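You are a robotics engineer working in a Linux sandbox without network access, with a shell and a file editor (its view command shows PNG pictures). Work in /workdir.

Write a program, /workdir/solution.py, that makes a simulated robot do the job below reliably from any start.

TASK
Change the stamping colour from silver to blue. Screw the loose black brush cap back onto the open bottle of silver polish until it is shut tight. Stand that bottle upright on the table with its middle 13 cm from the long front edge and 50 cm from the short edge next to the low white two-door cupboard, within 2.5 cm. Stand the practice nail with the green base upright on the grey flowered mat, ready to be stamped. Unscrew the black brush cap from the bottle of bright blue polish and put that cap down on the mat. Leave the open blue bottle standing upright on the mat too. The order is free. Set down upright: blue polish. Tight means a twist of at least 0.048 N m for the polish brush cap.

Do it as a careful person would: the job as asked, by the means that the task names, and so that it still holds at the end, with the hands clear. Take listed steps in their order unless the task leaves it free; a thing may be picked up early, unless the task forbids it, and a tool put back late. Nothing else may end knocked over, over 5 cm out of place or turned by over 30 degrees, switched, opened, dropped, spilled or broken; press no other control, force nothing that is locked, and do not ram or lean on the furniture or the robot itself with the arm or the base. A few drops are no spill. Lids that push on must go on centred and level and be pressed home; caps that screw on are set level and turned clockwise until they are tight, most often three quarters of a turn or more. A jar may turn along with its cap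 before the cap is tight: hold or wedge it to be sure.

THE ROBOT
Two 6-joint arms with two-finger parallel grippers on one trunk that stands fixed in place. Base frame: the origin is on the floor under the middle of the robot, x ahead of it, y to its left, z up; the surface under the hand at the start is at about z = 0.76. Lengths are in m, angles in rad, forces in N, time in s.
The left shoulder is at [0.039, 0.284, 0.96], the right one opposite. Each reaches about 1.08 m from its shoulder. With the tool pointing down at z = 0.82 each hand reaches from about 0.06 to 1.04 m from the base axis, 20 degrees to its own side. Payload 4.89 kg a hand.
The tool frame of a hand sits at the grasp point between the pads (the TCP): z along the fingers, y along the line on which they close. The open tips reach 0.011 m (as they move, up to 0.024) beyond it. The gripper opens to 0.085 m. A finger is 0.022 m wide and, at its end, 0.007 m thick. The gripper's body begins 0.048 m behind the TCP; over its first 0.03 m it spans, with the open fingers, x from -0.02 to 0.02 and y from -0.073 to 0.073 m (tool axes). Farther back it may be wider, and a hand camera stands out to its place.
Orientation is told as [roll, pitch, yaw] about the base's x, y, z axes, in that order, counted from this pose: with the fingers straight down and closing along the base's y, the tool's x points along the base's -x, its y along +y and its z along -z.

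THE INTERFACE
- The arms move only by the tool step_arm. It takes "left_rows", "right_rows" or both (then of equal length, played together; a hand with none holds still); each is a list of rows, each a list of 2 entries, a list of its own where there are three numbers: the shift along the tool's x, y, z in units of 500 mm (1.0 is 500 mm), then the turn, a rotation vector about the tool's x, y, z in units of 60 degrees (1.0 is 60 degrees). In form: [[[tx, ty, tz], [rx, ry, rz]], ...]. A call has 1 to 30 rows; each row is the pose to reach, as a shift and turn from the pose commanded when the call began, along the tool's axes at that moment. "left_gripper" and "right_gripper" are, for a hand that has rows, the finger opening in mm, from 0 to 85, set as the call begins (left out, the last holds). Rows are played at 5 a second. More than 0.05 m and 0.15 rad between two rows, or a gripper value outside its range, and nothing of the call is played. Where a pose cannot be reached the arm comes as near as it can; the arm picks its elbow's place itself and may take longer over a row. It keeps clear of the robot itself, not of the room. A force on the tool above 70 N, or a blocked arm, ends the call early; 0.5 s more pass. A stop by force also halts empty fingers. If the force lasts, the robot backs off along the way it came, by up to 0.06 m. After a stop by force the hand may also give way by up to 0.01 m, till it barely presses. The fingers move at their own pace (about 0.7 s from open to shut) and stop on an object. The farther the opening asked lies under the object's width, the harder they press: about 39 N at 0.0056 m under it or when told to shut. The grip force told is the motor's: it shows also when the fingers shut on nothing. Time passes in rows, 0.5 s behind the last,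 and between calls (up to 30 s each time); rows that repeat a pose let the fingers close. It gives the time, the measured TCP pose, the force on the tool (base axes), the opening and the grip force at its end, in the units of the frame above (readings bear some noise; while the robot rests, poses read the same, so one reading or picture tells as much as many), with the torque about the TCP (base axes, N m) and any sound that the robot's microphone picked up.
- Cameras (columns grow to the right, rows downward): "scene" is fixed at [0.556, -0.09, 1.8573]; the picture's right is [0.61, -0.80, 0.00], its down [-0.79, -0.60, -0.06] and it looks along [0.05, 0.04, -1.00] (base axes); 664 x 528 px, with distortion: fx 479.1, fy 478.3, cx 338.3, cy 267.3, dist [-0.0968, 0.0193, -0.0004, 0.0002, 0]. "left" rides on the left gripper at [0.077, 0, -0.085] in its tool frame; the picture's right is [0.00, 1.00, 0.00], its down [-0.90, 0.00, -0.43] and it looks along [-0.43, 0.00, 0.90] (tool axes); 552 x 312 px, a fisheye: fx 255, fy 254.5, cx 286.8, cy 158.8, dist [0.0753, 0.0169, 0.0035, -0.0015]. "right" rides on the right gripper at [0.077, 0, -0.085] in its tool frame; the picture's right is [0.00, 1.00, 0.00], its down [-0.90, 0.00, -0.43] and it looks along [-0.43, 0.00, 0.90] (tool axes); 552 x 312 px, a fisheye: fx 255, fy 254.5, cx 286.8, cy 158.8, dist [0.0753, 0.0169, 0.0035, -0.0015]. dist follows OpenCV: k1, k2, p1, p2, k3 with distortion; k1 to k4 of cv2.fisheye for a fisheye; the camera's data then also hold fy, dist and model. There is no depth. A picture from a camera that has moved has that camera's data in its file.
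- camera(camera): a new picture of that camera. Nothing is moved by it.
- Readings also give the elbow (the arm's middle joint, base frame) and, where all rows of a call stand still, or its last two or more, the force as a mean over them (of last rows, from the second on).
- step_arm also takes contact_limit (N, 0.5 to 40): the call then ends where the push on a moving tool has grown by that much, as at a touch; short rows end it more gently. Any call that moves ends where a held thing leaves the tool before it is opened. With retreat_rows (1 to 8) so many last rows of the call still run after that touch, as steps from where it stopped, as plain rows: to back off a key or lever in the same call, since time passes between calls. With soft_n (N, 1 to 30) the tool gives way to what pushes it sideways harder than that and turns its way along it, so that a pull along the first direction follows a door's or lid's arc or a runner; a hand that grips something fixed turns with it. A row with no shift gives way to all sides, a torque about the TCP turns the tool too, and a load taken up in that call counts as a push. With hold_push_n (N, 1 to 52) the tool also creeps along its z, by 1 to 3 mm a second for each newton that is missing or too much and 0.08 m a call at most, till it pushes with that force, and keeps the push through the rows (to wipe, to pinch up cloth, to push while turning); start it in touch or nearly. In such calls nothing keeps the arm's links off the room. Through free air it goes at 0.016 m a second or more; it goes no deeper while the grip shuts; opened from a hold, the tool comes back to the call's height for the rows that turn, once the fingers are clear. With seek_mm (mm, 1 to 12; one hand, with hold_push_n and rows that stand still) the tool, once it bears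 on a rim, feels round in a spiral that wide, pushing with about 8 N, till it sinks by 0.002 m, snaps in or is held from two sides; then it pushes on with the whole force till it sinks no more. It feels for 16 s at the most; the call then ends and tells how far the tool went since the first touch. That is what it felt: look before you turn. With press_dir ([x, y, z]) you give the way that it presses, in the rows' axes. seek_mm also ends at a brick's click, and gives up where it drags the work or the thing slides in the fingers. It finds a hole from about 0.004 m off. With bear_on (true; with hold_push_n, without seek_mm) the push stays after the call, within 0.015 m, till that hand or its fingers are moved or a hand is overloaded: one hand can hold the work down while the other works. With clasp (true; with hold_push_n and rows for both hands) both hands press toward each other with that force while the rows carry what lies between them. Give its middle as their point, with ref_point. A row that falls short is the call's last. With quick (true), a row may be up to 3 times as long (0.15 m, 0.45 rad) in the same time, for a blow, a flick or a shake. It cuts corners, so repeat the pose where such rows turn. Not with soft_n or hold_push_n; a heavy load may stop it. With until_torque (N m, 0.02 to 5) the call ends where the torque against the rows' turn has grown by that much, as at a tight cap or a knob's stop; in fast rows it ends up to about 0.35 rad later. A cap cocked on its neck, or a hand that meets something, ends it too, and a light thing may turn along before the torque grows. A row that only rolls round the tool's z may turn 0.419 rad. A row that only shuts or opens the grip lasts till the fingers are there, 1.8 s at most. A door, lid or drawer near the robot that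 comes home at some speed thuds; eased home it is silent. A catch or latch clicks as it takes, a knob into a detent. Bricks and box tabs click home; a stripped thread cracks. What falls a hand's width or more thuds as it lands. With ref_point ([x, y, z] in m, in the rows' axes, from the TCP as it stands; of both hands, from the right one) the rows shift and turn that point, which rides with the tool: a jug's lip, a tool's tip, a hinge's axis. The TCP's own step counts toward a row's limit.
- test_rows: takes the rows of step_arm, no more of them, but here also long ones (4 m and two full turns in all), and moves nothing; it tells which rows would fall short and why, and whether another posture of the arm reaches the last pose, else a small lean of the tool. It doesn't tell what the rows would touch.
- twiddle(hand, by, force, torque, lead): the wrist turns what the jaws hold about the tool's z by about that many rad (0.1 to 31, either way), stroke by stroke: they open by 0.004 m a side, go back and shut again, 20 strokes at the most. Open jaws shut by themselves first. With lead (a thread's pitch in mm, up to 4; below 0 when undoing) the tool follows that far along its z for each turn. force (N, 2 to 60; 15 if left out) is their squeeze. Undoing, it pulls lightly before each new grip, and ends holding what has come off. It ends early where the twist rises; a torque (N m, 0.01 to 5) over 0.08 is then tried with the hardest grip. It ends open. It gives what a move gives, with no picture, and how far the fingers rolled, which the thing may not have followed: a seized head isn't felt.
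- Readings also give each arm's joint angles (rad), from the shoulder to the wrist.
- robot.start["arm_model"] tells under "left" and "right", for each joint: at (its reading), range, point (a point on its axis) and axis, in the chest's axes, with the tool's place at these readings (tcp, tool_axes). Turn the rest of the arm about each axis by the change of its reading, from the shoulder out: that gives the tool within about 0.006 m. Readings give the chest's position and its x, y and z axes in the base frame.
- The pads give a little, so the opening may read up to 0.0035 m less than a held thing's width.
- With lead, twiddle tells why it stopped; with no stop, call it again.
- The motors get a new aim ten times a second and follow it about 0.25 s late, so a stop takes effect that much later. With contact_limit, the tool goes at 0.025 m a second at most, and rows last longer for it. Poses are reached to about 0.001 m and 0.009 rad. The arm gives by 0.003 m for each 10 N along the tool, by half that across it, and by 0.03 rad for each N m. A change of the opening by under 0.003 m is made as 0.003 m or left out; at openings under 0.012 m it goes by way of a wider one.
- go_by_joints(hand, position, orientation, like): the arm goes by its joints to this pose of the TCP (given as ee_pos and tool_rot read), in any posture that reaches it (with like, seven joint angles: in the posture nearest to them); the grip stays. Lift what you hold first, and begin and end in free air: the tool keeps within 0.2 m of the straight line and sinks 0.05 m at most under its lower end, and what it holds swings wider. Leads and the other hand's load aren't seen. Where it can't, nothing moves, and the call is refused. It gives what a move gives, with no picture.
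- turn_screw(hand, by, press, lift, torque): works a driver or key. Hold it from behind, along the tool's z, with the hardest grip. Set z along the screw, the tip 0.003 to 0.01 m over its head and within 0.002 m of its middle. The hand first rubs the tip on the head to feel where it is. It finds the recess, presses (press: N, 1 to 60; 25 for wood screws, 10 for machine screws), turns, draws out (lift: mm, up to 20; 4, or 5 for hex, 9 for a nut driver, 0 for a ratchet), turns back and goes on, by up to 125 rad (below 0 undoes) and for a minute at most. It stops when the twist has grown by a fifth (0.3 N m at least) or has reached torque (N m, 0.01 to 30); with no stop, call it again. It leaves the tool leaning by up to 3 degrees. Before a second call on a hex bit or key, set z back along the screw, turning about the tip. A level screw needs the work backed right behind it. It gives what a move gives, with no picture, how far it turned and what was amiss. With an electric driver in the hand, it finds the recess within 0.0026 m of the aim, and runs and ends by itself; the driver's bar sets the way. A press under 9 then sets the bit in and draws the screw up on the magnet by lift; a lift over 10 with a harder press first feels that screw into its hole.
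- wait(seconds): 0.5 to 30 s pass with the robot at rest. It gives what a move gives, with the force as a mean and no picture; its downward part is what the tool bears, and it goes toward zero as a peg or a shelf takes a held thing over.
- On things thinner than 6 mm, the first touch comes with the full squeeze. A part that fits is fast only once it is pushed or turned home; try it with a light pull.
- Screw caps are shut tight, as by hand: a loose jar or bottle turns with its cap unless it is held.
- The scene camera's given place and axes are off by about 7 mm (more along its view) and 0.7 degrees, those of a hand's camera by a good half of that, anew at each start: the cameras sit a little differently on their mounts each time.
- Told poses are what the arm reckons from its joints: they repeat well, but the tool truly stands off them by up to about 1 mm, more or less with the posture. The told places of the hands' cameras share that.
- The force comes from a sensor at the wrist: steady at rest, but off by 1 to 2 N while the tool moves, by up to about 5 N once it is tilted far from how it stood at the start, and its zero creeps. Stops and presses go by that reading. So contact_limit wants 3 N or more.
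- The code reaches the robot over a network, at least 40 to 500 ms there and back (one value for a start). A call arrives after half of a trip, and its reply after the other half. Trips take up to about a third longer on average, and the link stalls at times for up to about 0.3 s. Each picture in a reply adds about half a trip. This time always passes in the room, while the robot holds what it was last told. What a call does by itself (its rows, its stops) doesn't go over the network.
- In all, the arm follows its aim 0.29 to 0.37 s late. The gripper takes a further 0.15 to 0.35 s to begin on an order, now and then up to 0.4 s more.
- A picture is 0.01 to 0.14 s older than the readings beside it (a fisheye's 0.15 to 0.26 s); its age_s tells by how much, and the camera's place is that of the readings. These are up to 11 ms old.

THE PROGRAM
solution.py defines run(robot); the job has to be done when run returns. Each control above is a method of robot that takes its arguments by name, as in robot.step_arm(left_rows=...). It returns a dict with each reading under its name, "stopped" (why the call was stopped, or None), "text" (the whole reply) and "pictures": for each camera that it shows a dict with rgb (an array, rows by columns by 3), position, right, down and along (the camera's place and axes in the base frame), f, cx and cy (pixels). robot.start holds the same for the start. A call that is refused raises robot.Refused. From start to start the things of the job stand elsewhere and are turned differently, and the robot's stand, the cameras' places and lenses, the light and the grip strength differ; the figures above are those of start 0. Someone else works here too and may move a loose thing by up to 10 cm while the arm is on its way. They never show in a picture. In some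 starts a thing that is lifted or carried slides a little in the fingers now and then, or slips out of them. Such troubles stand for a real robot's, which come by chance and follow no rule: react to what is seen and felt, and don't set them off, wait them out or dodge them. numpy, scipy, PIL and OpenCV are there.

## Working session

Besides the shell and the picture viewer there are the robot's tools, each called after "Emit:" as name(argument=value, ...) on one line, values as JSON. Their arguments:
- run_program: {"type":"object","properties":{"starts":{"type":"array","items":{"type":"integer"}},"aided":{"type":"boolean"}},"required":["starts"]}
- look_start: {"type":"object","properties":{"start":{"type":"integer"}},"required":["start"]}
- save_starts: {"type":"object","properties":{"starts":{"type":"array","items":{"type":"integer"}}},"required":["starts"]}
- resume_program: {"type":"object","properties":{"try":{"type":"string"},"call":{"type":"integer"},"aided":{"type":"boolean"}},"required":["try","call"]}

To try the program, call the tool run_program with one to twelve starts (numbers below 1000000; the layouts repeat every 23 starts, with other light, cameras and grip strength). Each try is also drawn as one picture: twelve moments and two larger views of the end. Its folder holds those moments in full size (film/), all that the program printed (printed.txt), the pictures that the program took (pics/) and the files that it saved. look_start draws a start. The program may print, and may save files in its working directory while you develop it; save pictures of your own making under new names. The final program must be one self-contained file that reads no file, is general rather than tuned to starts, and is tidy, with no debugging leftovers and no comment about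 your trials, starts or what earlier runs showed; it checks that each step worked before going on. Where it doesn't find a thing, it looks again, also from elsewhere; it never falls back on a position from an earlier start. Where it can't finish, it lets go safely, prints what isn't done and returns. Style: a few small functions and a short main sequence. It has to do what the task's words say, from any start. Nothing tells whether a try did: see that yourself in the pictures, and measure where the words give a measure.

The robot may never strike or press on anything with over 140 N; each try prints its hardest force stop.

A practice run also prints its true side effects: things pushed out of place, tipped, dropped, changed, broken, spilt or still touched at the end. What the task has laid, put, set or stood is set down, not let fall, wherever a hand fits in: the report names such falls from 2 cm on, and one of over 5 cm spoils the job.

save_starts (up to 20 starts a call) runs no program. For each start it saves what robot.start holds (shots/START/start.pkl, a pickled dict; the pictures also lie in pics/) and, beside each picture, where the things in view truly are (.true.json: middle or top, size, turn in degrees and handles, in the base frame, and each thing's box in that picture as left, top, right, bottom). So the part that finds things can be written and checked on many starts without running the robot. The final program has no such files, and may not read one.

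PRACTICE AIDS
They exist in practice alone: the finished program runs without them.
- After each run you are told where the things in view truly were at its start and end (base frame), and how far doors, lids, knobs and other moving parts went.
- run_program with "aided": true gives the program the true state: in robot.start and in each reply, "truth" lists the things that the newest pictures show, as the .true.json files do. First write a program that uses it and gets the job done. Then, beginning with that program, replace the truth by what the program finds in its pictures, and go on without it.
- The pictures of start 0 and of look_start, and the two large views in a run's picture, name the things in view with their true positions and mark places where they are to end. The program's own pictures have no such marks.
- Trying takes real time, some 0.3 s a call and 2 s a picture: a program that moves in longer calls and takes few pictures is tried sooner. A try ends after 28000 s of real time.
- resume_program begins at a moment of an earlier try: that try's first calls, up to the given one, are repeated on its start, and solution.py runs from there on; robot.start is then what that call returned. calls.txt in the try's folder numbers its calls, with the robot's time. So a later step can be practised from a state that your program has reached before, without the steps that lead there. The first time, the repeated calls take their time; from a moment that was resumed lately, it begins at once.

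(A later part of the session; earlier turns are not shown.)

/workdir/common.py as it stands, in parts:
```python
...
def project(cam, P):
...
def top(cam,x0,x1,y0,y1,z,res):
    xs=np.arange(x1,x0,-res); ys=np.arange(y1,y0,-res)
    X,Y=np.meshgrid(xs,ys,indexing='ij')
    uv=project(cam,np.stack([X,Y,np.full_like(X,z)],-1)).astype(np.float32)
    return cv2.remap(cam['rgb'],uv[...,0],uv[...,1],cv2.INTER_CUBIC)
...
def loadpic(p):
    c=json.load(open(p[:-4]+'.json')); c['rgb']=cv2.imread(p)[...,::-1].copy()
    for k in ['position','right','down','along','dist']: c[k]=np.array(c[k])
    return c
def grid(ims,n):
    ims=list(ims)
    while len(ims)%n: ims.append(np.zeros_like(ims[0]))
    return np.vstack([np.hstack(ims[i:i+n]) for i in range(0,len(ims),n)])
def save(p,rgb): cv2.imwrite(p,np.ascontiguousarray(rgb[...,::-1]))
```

View /workdir/view/a.png

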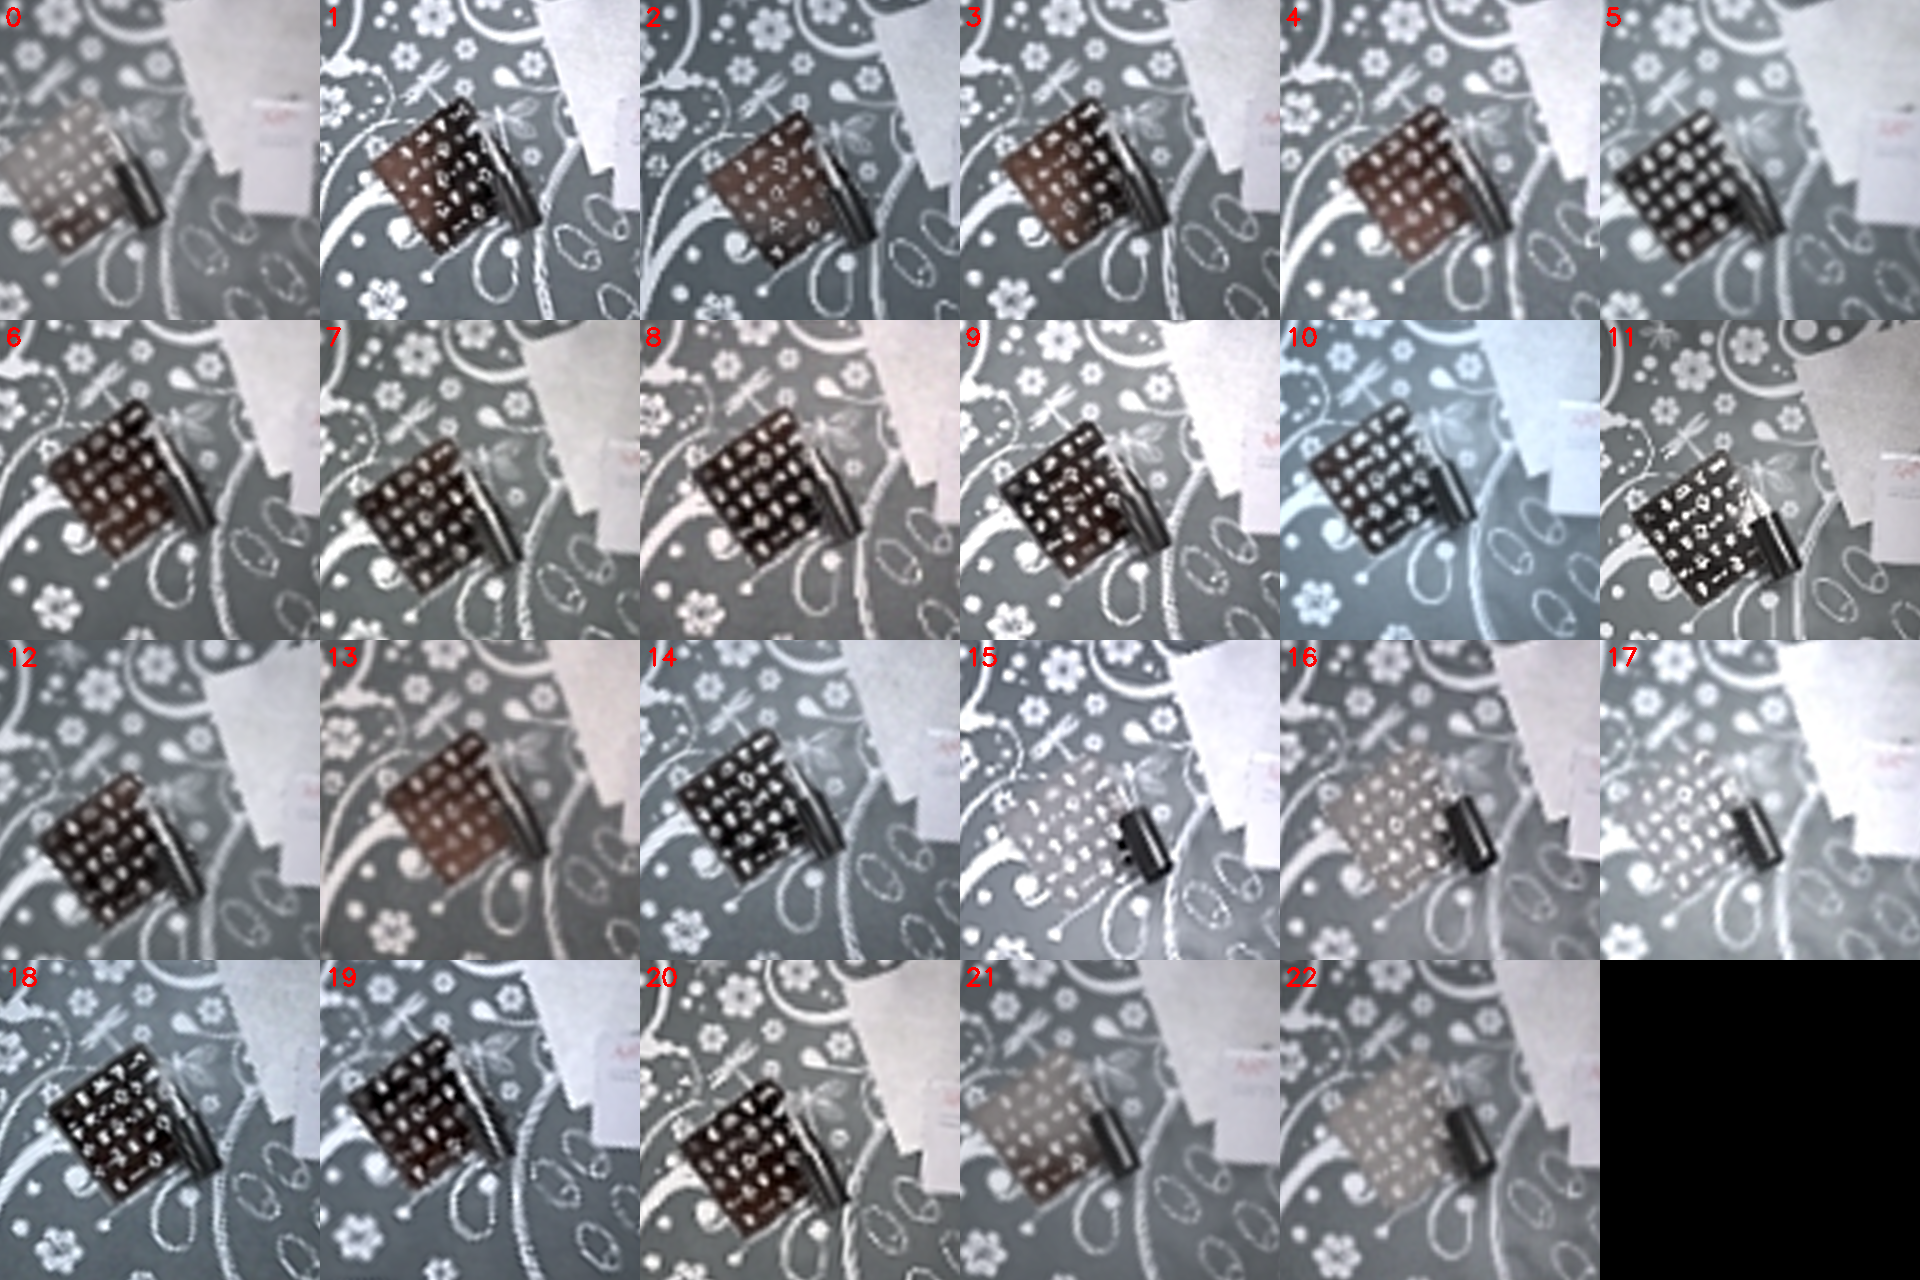

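View /workdir/view/b.png

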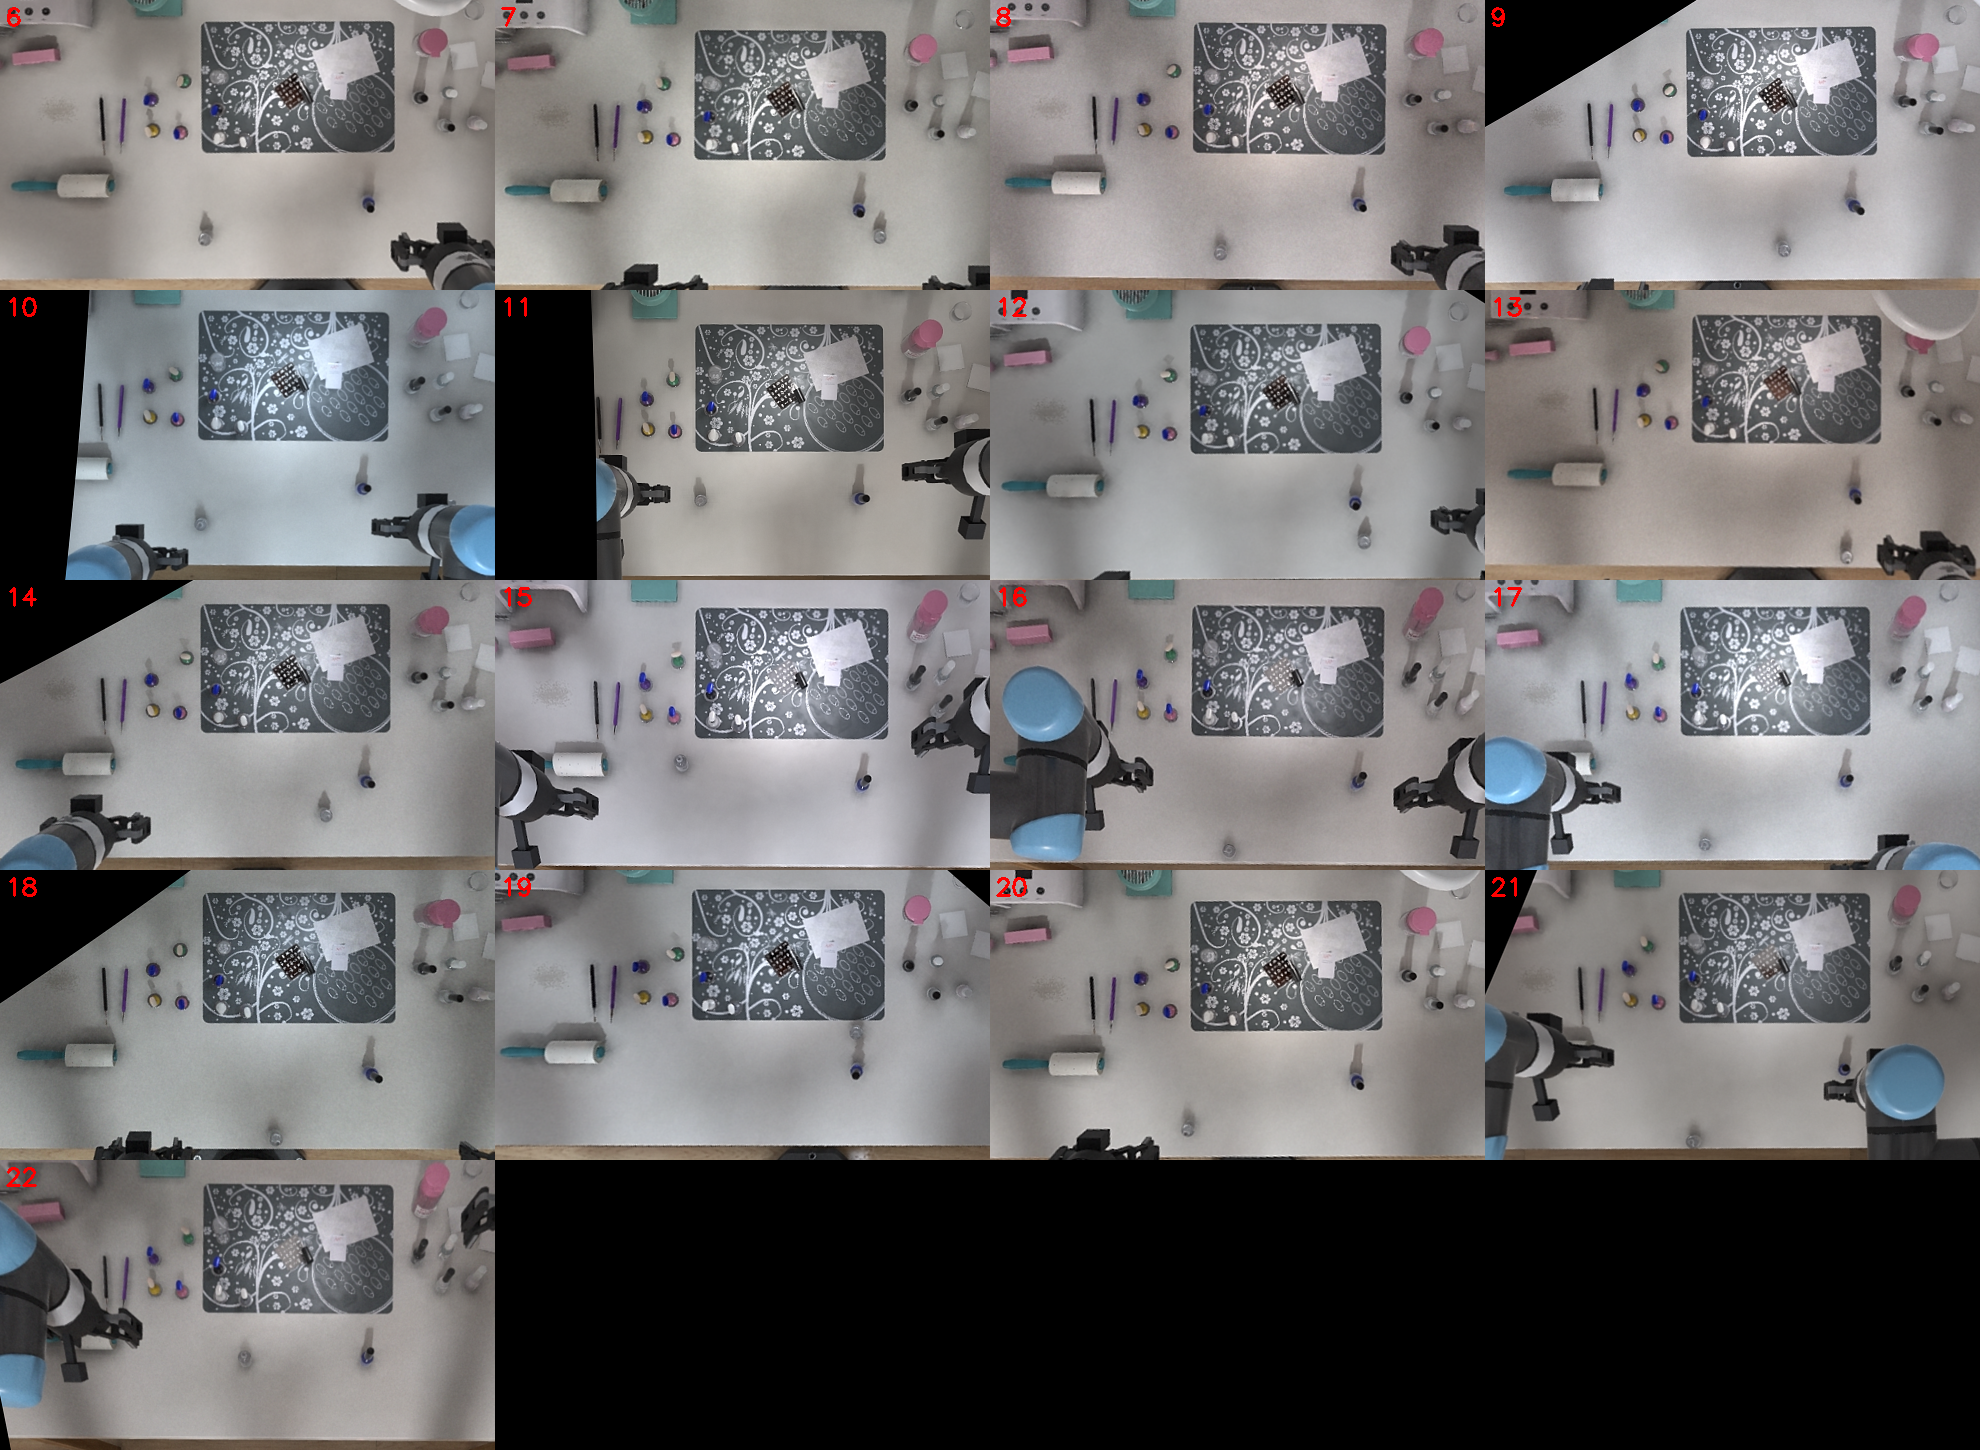

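```bash
cd /workdir; mkdir -p dev; cat > dev/base.py <<'EOF'
import numpy as np, cv2, time, json, pickle
from scipy.spatial.transform import Rotation as Rot
R0=np.diag([-1.,1,-1])
def rot(v): return Rot.from_rotvec(v).as_matrix()
def rv(R): return Rot.from_matrix(R).as_rotvec()
def ori(yaw,tilt=0):
    "camera side points to azimuth yaw+180 for tilt 0; positive tilt swings the fingers toward the camera side (camera goes up)"
    return rot([0,0,np.radians(yaw)])@R0@rot([0,np.radians(tilt),0])
class B:
    def __init__(s,robot):
        s.r=robot; s.last=robot.start
    def pose(s,h):
        return np.array(s.last[h+'_ee_pos']), Rot.from_euler('xyz',s.last[h+'_tool_rot']).as_matrix()@R0
    def rows(s,h,p,R=None,step=0.04,ang=0.13,via=None):
        p0,Ra=s.pose(h); R=Ra if R is None else R
        d=Ra.T@(np.array(p)-p0); w=rv(Ra.T@R) if via is None else via
        n=int(max(1,np.ceil(np.linalg.norm(d)/step),np.ceil(np.linalg.norm(w)/ang)))
        return [[list(d*k/n/0.5),list(w*k/n/(np.pi/3))] for k in range(1,n+1)]
    def do(s,name,show=False,**kw):
        t=time.time()
        s.last=getattr(s.r,name)(**kw)
        if show: print(name,s.last['text'],list(s.last.get('pictures',{})),round(time.time()-t,2))
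        return s.last
    def move(s,h,p,R=None,grip=None,step=0.04,ang=0.13,show=False,**kw):
        for i in range(4):
            rows=s.rows(h,p,R,step,ang)
            a={h+'_rows':rows[:30]}
            if grip is not None: a[h+'_gripper']=grip
            o=s.do('step_arm',show=show,**a,**kw)
            if o['stopped'] or len(rows)<=30: break
        q,Rq=s.pose(h)
        print('move',h,np.round(p,4),'err',np.round((q-p)*1000,1),np.round(np.linalg.norm(rv(Rq.T@R)),3) if R is not None else '','F',o[h+'_wrist_force'],o[h+'_wrist_torque'],'w',o[h+'_width'],o[h+'_grasp_force'],'q',o[h+'_joint angles'],o['stopped'] or '', [l for l in o['text'].split('\n') if not l.startswith(('left_','right_','chest','time'))])
        return o
    def grip(s,h,w,n=1,**kw):
        o=s.do('step_arm',**{h+'_rows':[[[0,0,0],[0,0,0]]]*n,h+'_gripper':w},**kw)
        print('grip',h,w,'F',o[h+'_wrist_force'],o[h+'_wrist_torque'],'w',o[h+'_width'],o[h+'_grasp_force'],o['stopped'] or '')
        return o
    def pic(s,c):
        o=s.r.camera(camera=c); return o['pictures'][c]
EOF
cat > dev/e1.py <<'EOF'
def run(robot):
    b=B(robot)
    b.move('right',[0.66,-0.2,0.95],ori(0),show=True)
    o=robot.camera(camera='right'); print(o.keys(), o['text'])
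    b.move('right',[0.88,-0.06,0.90],ori(20))
    b.pic('right')
    b.move('right',[0.88,-0.06,0.82],ori(20))
    b.pic('right')
    b.move('right',[0.7,-0.1,0.95],ori(0))
    b.move('right',[0.55,-0.203,0.86],ori(0))
    b.pic('right')
    b.move('right',[0.6,-0.3,0.95],ori(-90))
    b.move('right',[0.59,-0.3,0.85],ori(-90,60))
    b.pic('right')
    b.move('right',[0.59,-0.26,0.81],ori(-90,60))
    b.pic('right'); b.pic('scene')
    print(robot.test_rows(right_rows=b.rows('right',[0.59,-0.26,0.70],ori(-90,90)))['text'])
    b.move('left',[0.9,0.208,0.88],ori(0))
    b.pic('left')
    b.move('left',[0.915,0.208,0.83],ori(0))
    b.pic('left')
    b.move('left',[0.7,0.55,1.0],ori(0))
    b.pic('left')
    b.grip('left',28,show=True);b.pic('left')
    b.grip('left',0);b.pic('left')
EOF
cat dev/base.py dev/e1.py > solution.py
```

```text
(no output)
```

Emit:
run_program(starts=[0], aided=true)

```text
start 0: the program ran to its end; ended at 26 s after 26 calls; force stops 0; side effects: none; picture: runs/003_start0/film.png
truly, at the start (base frame, m): silver stamping polish middle [0.531, -0.203, 0.783], turned -151.0 degrees; table front strip top [0.605, -0.05, 0.76], turned -90.0 degrees; practice nail on the green stand middle [0.915, 0.208, 0.777], turned -90.0 degrees; flowered work mat middle [0.898, -0.05, 0.761], turned -90.0 degrees; blue stamping polish middle [0.65, -0.2, 0.783], turned -90.0 degrees; polish brush cap middle [0.65, -0.2, 0.798], turned -90.0 degrees; polish brush cap middle [0.815, -0.365, 0.798], turned -101.0 degrees; polish brush cap middle [0.875, -0.31, 0.798], turned -87.0 degrees; polish brush cap middle [0.82, -0.43, 0.798], turned -59.0 degrees; white stamping polish middle [0.815, -0.365, 0.783], turned -101.0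 degrees; polish brush cap middle [0.885, -0.37, 0.798], turned -73.0 degrees; black stamping polish middle [0.875, -0.31, 0.783], turned -87.0 degrees; gel polish bottle middle [0.82, -0.43, 0.783], turned -59.0 degrees; practice nail on the pink stand middle [0.8, 0.205, 0.777], turned -86.0 degrees; practice nail on the white stand middle [0.79, 0.12, 0.778], turned -95.0 degrees; practice nail on the yellow stand middle [0.805, 0.265, 0.777], turned -68.0 degrees
truly, at the end (base frame, m): silver stamping polish middle [0.531, -0.203, 0.783], turned -151.0 degrees; table front strip top [0.605, -0.05, 0.76], turned -90.0 degrees; practice nail on the green stand middle [0.915, 0.208, 0.777], turned -90.0 degrees; flowered work mat middle [0.898, -0.05, 0.761], turned -90.0 degrees; blue stamping polish middle [0.65, -0.2, 0.783], turned -90.0 degrees; polish brush cap middle [0.65, -0.2, 0.798], turned -90.0 degrees; lint roller middle [0.69, 0.45, 0.783], turned -90.0 degrees; polish brush cap middle [0.815, -0.365, 0.798], turned -101.0 degrees; white stamping polish middle [0.815, -0.365, 0.783], turned -101.0 degrees; sticky roll middle [0.69, 0.399, 0.783], turned to -0.0 degrees (shut 0.0, open 360.0); polish brush cap middle [0.82, -0.43, 0.798], turned -59.0 degrees; gel polish bottle middle [0.82, -0.43, 0.783], turned -59.0 degrees; polish brush cap middle [0.875, -0.31, 0.798], turned -87.0 degrees; black stamping polish middle [0.875, -0.31, 0.783], turned -87.0 degrees; polish brush cap middle [0.885, -0.37, 0.798], turned -73.0 degrees; top coat bottle middle [0.885, -0.37, 0.783], turned -73.0 degrees
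truly, parts that move: jelly stamper head slides from 0 (shut) to 4 (open) mm: -0 at the start, -0 to -0 on the way, -0 at the end; sticky roll turns from 0 (shut) to 360 (open) degrees: -0 at the start, -0 to -0 on the way, -0 at the end; dryer fan turns from 0 (shut) to 360 (open) degrees: 0 at the start, 0 to 0 on the way, 0 at the end
0.1 q [0.162, 0.304, 0.0, 2.0, 2.307, 1.569, 0.166]  ["right joints allow a turn about the tool's z of: [2.793, -3.142]"]
move right [ 0.6  -0.3   0.95] err [ 0.8  0.9 -0.4] 0.006 F [-0.5, 0.0, -0.1] [0.0, -0.08, 0.01] w 0.0853 0.1 q [-0.024, 0.218, 0.0, 1.84, 2.054, 1.569, 1.541]  ["right joints allow a turn about the tool's z of: [1.396, -4.538]"]
move right [ 0.59 -0.3   0.85] err [ 1.  -1.   0.5] 0.008 F [0.9, 0.7, -1.8] [0.2, 0.06, 0.14] w 0.0853 0.1 q [-0.419, 0.478, 0.0, 1.993, 1.868, 0.663, 0.85]  ["right joints allow a turn about the tool's z of: [2.094, -3.84]"]
move right [ 0.59 -0.26  0.81] err [-1.5  0.8  0. ] 0.005 F [0.9, 0.3, -1.5] [0.2, 0.06, 0.13] w 0.0853 0.0 q [-0.347, 0.565, 0.0, 2.039, 2.066, 0.621, 0.944]  ["right joints allow a turn about the tool's z of: [2.094, -4.014]"]
every row is in reach
move left [0.9   0.208 0.88 ] err [-0.6  0.3 -0.3] 0.003 F [0.8, -0.1, 0.0] [-0.01, 0.08, 0.02] w 0.0853 0.1 q [0.093, 1.044, 0.0, 0.66, 1.7, 1.571, 0.091]  ["left joints allow a turn about the tool's z of: [3.142, -2.967]"]
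move left [0.915 0.208 0.83 ] err [ 0.8 -0.4  0.2] 0.002 F [-0.2, -0.3, 0.0] [0.02, -0.05, 0.04] w 0.0853 0.1 q [0.091, 1.136, 0.0, 0.606, 1.74, 1.571, 0.091]  ["left joints allow a turn about the tool's z of: [3.142, -2.967]"]
move left [0.7  0.55 1.  ] err [-1.5  0.  -0.8] 0.002 F [0.4, -0.3, -0.6] [0.02, 0.03, 0.01] w 0.0853 0.0 q [-0.408, 0.391, 0.0, 1.468, 1.861, 1.569, -0.408]  ["left joints allow a turn about the tool's z of: [2.618, -3.316]"]
step_arm time: 24.9
left_ee_pos: [0.6985, 0.5499, 0.9991]
left_tool_rot: [0.0, 0.0, 0.0]
left_wrist_force: [0.1, 0.1, -0.7]
left_mean force: [0.31, -0.06, -0.67]
left_wrist_torque: [-0.04, -0.02, 0.01]
left_width: 0.028
left_grasp_force: 0.0
left_joint angles: [-0.408, 0.391, 0.0, 1.468, 1.859, 1.571, -0.408]
left_elbow: [0.212, 0.478, 1.353]
right_ee_pos: [0.5888, -0.2596, 0.8098]
right_tool_rot: [-0.009, 1.047, -1.576]
right_wrist_force: [0.8, 0.5, -2.2]
right_mean force: [0.8, 0.55, -2.29]
right_wrist_torque: [0.28, 0.07, 0.13]
right_width: 0.0853
right_grasp_force: 0.0
right_joint angles: [-0.347, 0.565, 0.0, 2.037, 2.066, 0.621, 0.944]
right_elbow: [0.2769, -0.491, 1.319]
left joints allow a turn about the tool's z of: [2.618, -3.316]
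chest position: [0.0, 0.0001, 0.9599]
chest axes: [[1.0, 0.0, 0.0], [0.0, 1.0, 0.0], [0.0, 0.0, 1.0]] [] 1.26
grip left 28 F [0.1, 0.1, -0.7] [-0.04, -0.02, 0.01] w 0.028 0.0 
grip left 0 F [0.1, 0.3, -0.8] [-0.06, -0.01, 0.01] w 0.0 30.3
```

```bash
cd /workdir; ls runs/003_start0 runs/003_start0/pics | head -60; head -c 2500 runs/003_start0/printed.txt; cat runs/003_start0/calls.txt | cut -c1-150 | head -8; cat > dev/mont.py <<'EOF'
import sys,glob,cv2,numpy as np
sys.path.insert(0,'/workdir')
from common import grid
run=sys.argv[1]; sc=float(sys.argv[2]); n=int(sys.argv[3]); sel=sys.argv[4:]
fs=sorted(f for f in glob.glob(f'/workdir/runs/{run}*/pics/*.png') if (not sel and '000_' not in f and 'scene' not in f) or any(f.split('/')[-1].startswith(s) for s in sel))
ims=[]
for f in fs:
    im=cv2.resize(cv2.imread(f),(int(552*sc),int(312*sc)),interpolation=cv2.INTER_CUBIC); cv2.putText(im,f.split('/')[-1],(5,18),0,0.6,(0,0,255),2); ims.append(im)
cv2.imwrite('/workdir/view/a.png',grid(ims,n))
EOF
python3 dev/mont.py 003 1.2 3
```

```text
runs/003_start0:
calls.txt
film
film.png
pics
printed.txt
solution.py

runs/003_start0/pics:
000_left.json
000_left.png
000_right.json
000_right.png
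000_scene.json
000_scene.png
002_right.json
002_right.png
004_right.json
004_right.png
006_right.json
006_right.png
010_right.json
010_right.png
014_right.json
014_right.png
016_right.json
016_right.png
017_scene.json
017_scene.png
020_left.json
020_left.png
022_left.json
022_left.png
025_left.json
025_left.png
027_left.json
027_left.png
029_left.json
029_left.png
step_arm time: 1.4
left_ee_pos: [0.6369, 0.197, 1.0736]
left_tool_rot: [0.0, 0.0, 0.0]
left_wrist_force: [0.0, -0.5, -0.4]
left_wrist_torque: [0.05, -0.01, 0.01]
left_width: 0.0853
left_grasp_force: 0.1
left_joint angles: [0.15, 0.276, 0.0, 1.431, 1.707, 1.571, 0.15]
left_elbow: [0.1731, 0.3959, 1.3691]
right_ee_pos: [0.6601, -0.2001, 0.9501]
right_tool_rot: [-0.002, 0.002, 0.0]
right_wrist_force: [-0.3, -0.3, 0.0]
right_wrist_torque: [0.05, -0.05, 0.02]
right_width: 0.0853
right_grasp_force: 0.0
right_joint angles: [0.141, 0.403, 0.0, 1.583, 1.986, 1.573, 0.141]
right_elbow: [0.224, -0.3898, 1.3508]
right joints allow a turn about the tool's z of: [2.793, -3.142]
chest position: [0.0001, 0.0001, 0.9599]
chest axes: [[1.0, 0.0, -0.0001], [0.0, 1.0, 0.0], [0.0001, 0.0, 1.0]] [] 1.26
move right [ 0.66 -0.2   0.95] err [ 0.1 -0.1  0.1] 0.003 F [-0.3, -0.3, 0.0] [0.05, -0.05, 0.02] w 0.0853 0.0 q [0.141, 0.403, 0.0, 1.583, 1.986, 1.573, 0.141]  ["right joints allow a turn about the tool's z of: [2.793, -3.142]"]
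dict_keys(['stopped', 'text', 'taken', 'truth', 'pictures']) taken
move right [ 0.88 -0.06  0.9 ] err [-0.4  0.4  0.8] 0.004 F [-0.4, -0.1, 0.3] [0.02, -0.08, 0.0] w 0.0853 0.0 q [0.264, 1.19, 0.0, 0.316, 1.503, 1.571, -0.086]  ["right joints allow a turn about the tool's z of: [3.142, -2.967]"]
move right [ 0.88 -0.06  0.82] err [1.  0.3 0.4] 0.006 F [-0.5, -0.2, 0.6] [0.02, -0.08, 0.01] w 0.0853 0.0 q [0.262, 1.203, 0.0, 0.501, 1.709, 1.566, -0.087]  ["right joints allow a turn about the tool's z of: [3.142, -2.967]"]
move right [ 0.7  -0.1   0.95] err [-0.9  0.1 -1.1] 0.006 F [-0.3, -0.3, -0.3] [0.05, -0.04, 0.02] w 0.0853 0.0 q [0.276, 0.572, 0.0, 1.326, 1.902, 1.571, 0.279]  ["right joints allow a turn about the tool's z of: [2.793, -3.316]"]
move right [ 0.55  -0.203  0.86 ] err [ 0.1 -0.2  1.1] 0.005 F [-0.3, 0.2, 0.3] [-0.03, -0.05, 0.01] w 0.0853 0.1 q [0.162, 0.304, 0.0, 2.0, 2.307, 1.569, 0.166]  ["right joints allow a turn about the tool's z of: [2.793, -3.142]"]
move right [ 0.6  -0.3   0.95] err [ 0.8  0.9 -0.4] 0.006 F [-0.5, 0.0, -0.1] [0.0, -0.08, 0.01] w 0.0853 0.1 q [-0.024, 0.218, 0.0, 1.84, 2.054, 1.569, 1.541]  ["right joints allow a turn about the tool's z of: [1.396, -4.538]"]
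move right [ 0.59 -0.3   0.85] err [ 1.  -1.   0.5] 0.008 F [0.9, 0.7, -1.8] [0.2, 0.06, 0.14] w 0.0853 0.1 q [-0.419, 0.478, 0.0, 1.993, 1.868, 0.663, 0.85]  ["right joints allow a turn about the tool's z of: [2.094, -3.84]"]
move right [ 0.59 -0.26  0.811 1.4 s step_arm
2 1.4 s camera
3 3.6 s step_arm
4 3.6 s camera
5 5.0 s step_arm
6 5.0 s camera
7 7.0 s step_arm
8 8.9 s step_arm
```

View /workdir/view/a.png

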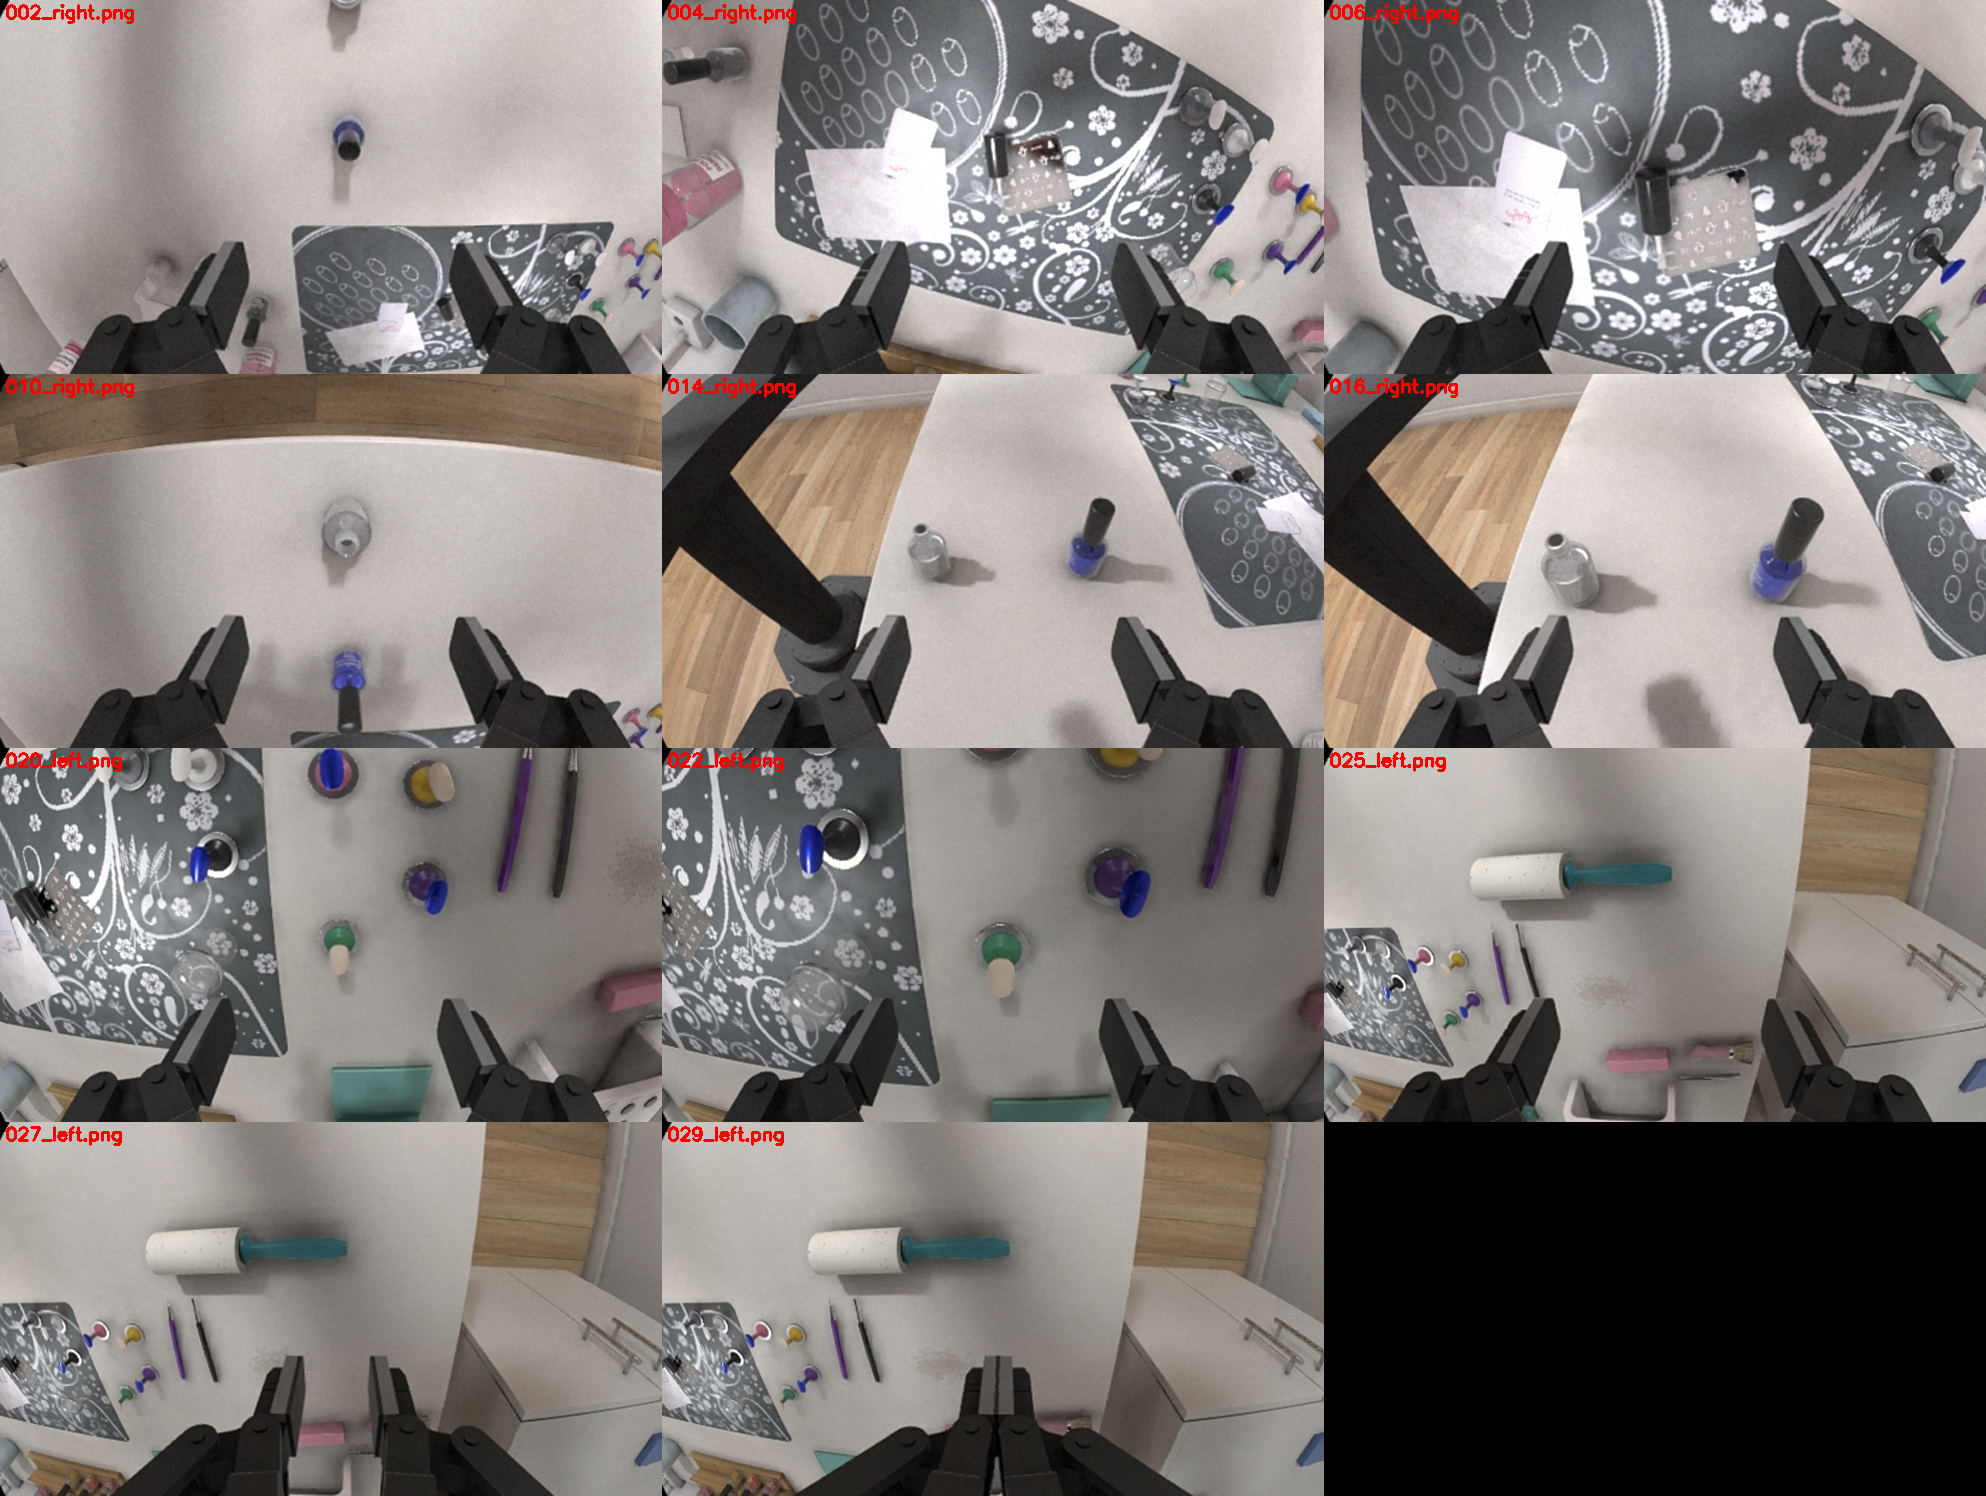

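```bash
cd /workdir; python3 -c "
from common import *
def side(cam,c,w=0.03,h0=-0.01,h1=0.08,res=0.00015):
    c=np.array(c); d=c-cam['position']; d[2]=0; d/=np.linalg.norm(d); r=np.array([d[1],-d[0],0])
    a=np.arange(-w,w,res); z=np.arange(h1,h0,-res); A,Z=np.meshgrid(a,z)
    P=c+A[...,None]*r+Z[...,None]*np.array([0,0,1.])
    uv=project(cam,P).astype(np.float32)
    im=cv2.remap(cam['rgb'],uv[...,0],uv[...,1],cv2.INTER_CUBIC)
    for k in range(0,80,10): y=int((h1-k/1000)/res); cv2.line(im,(0,y),(25,y),(255,0,0),1); cv2.putText(im,str(k),(28,y),0,0.4,(255,0,0),1)
    for k in range(-20,30,10): x=int((k/1000+w)/res); cv2.line(im,(x,0),(x,20),(255,0,0),1)
    return im
c=loadpic('runs/003_start0/pics/016_right.png')
a=side(c,[0.531,-0.203,0.76]);b=side(c,[0.65,-0.2,0.76])
c2=loadpic('runs/003_start0/pics/006_right.png')
t=top(c2,0.84,0.93,-0.10,-0.01,0.770,0.00015)[:600,:600]
c3=loadpic('runs/003_start0/pics/010_right.png')
t2=top(c3,0.531-0.045,0.531+0.045,-0.203-0.03,-0.203+0.03,0.807,0.00015)[:600,:400]
save('view/a.png',np.hstack([a[:600],b[:600],t,t2]))
"; cat runs/003_start0/pics/016_right.json
```

```text
{"position": [0.5898, -0.2936, 0.9192], "right": [1.0, 0.0021, -0.0028], "down": [0.0001, -0.824, -0.5667], "along": [-0.0035, 0.5667, -0.824], "f": 255.0, "cx": 286.8, "cy": 158.8, "fy": 254.5, "dist": [0.0753, 0.0169, 0.0035, -0.0015], "model": "fisheye", "age_s": 0.228}
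```

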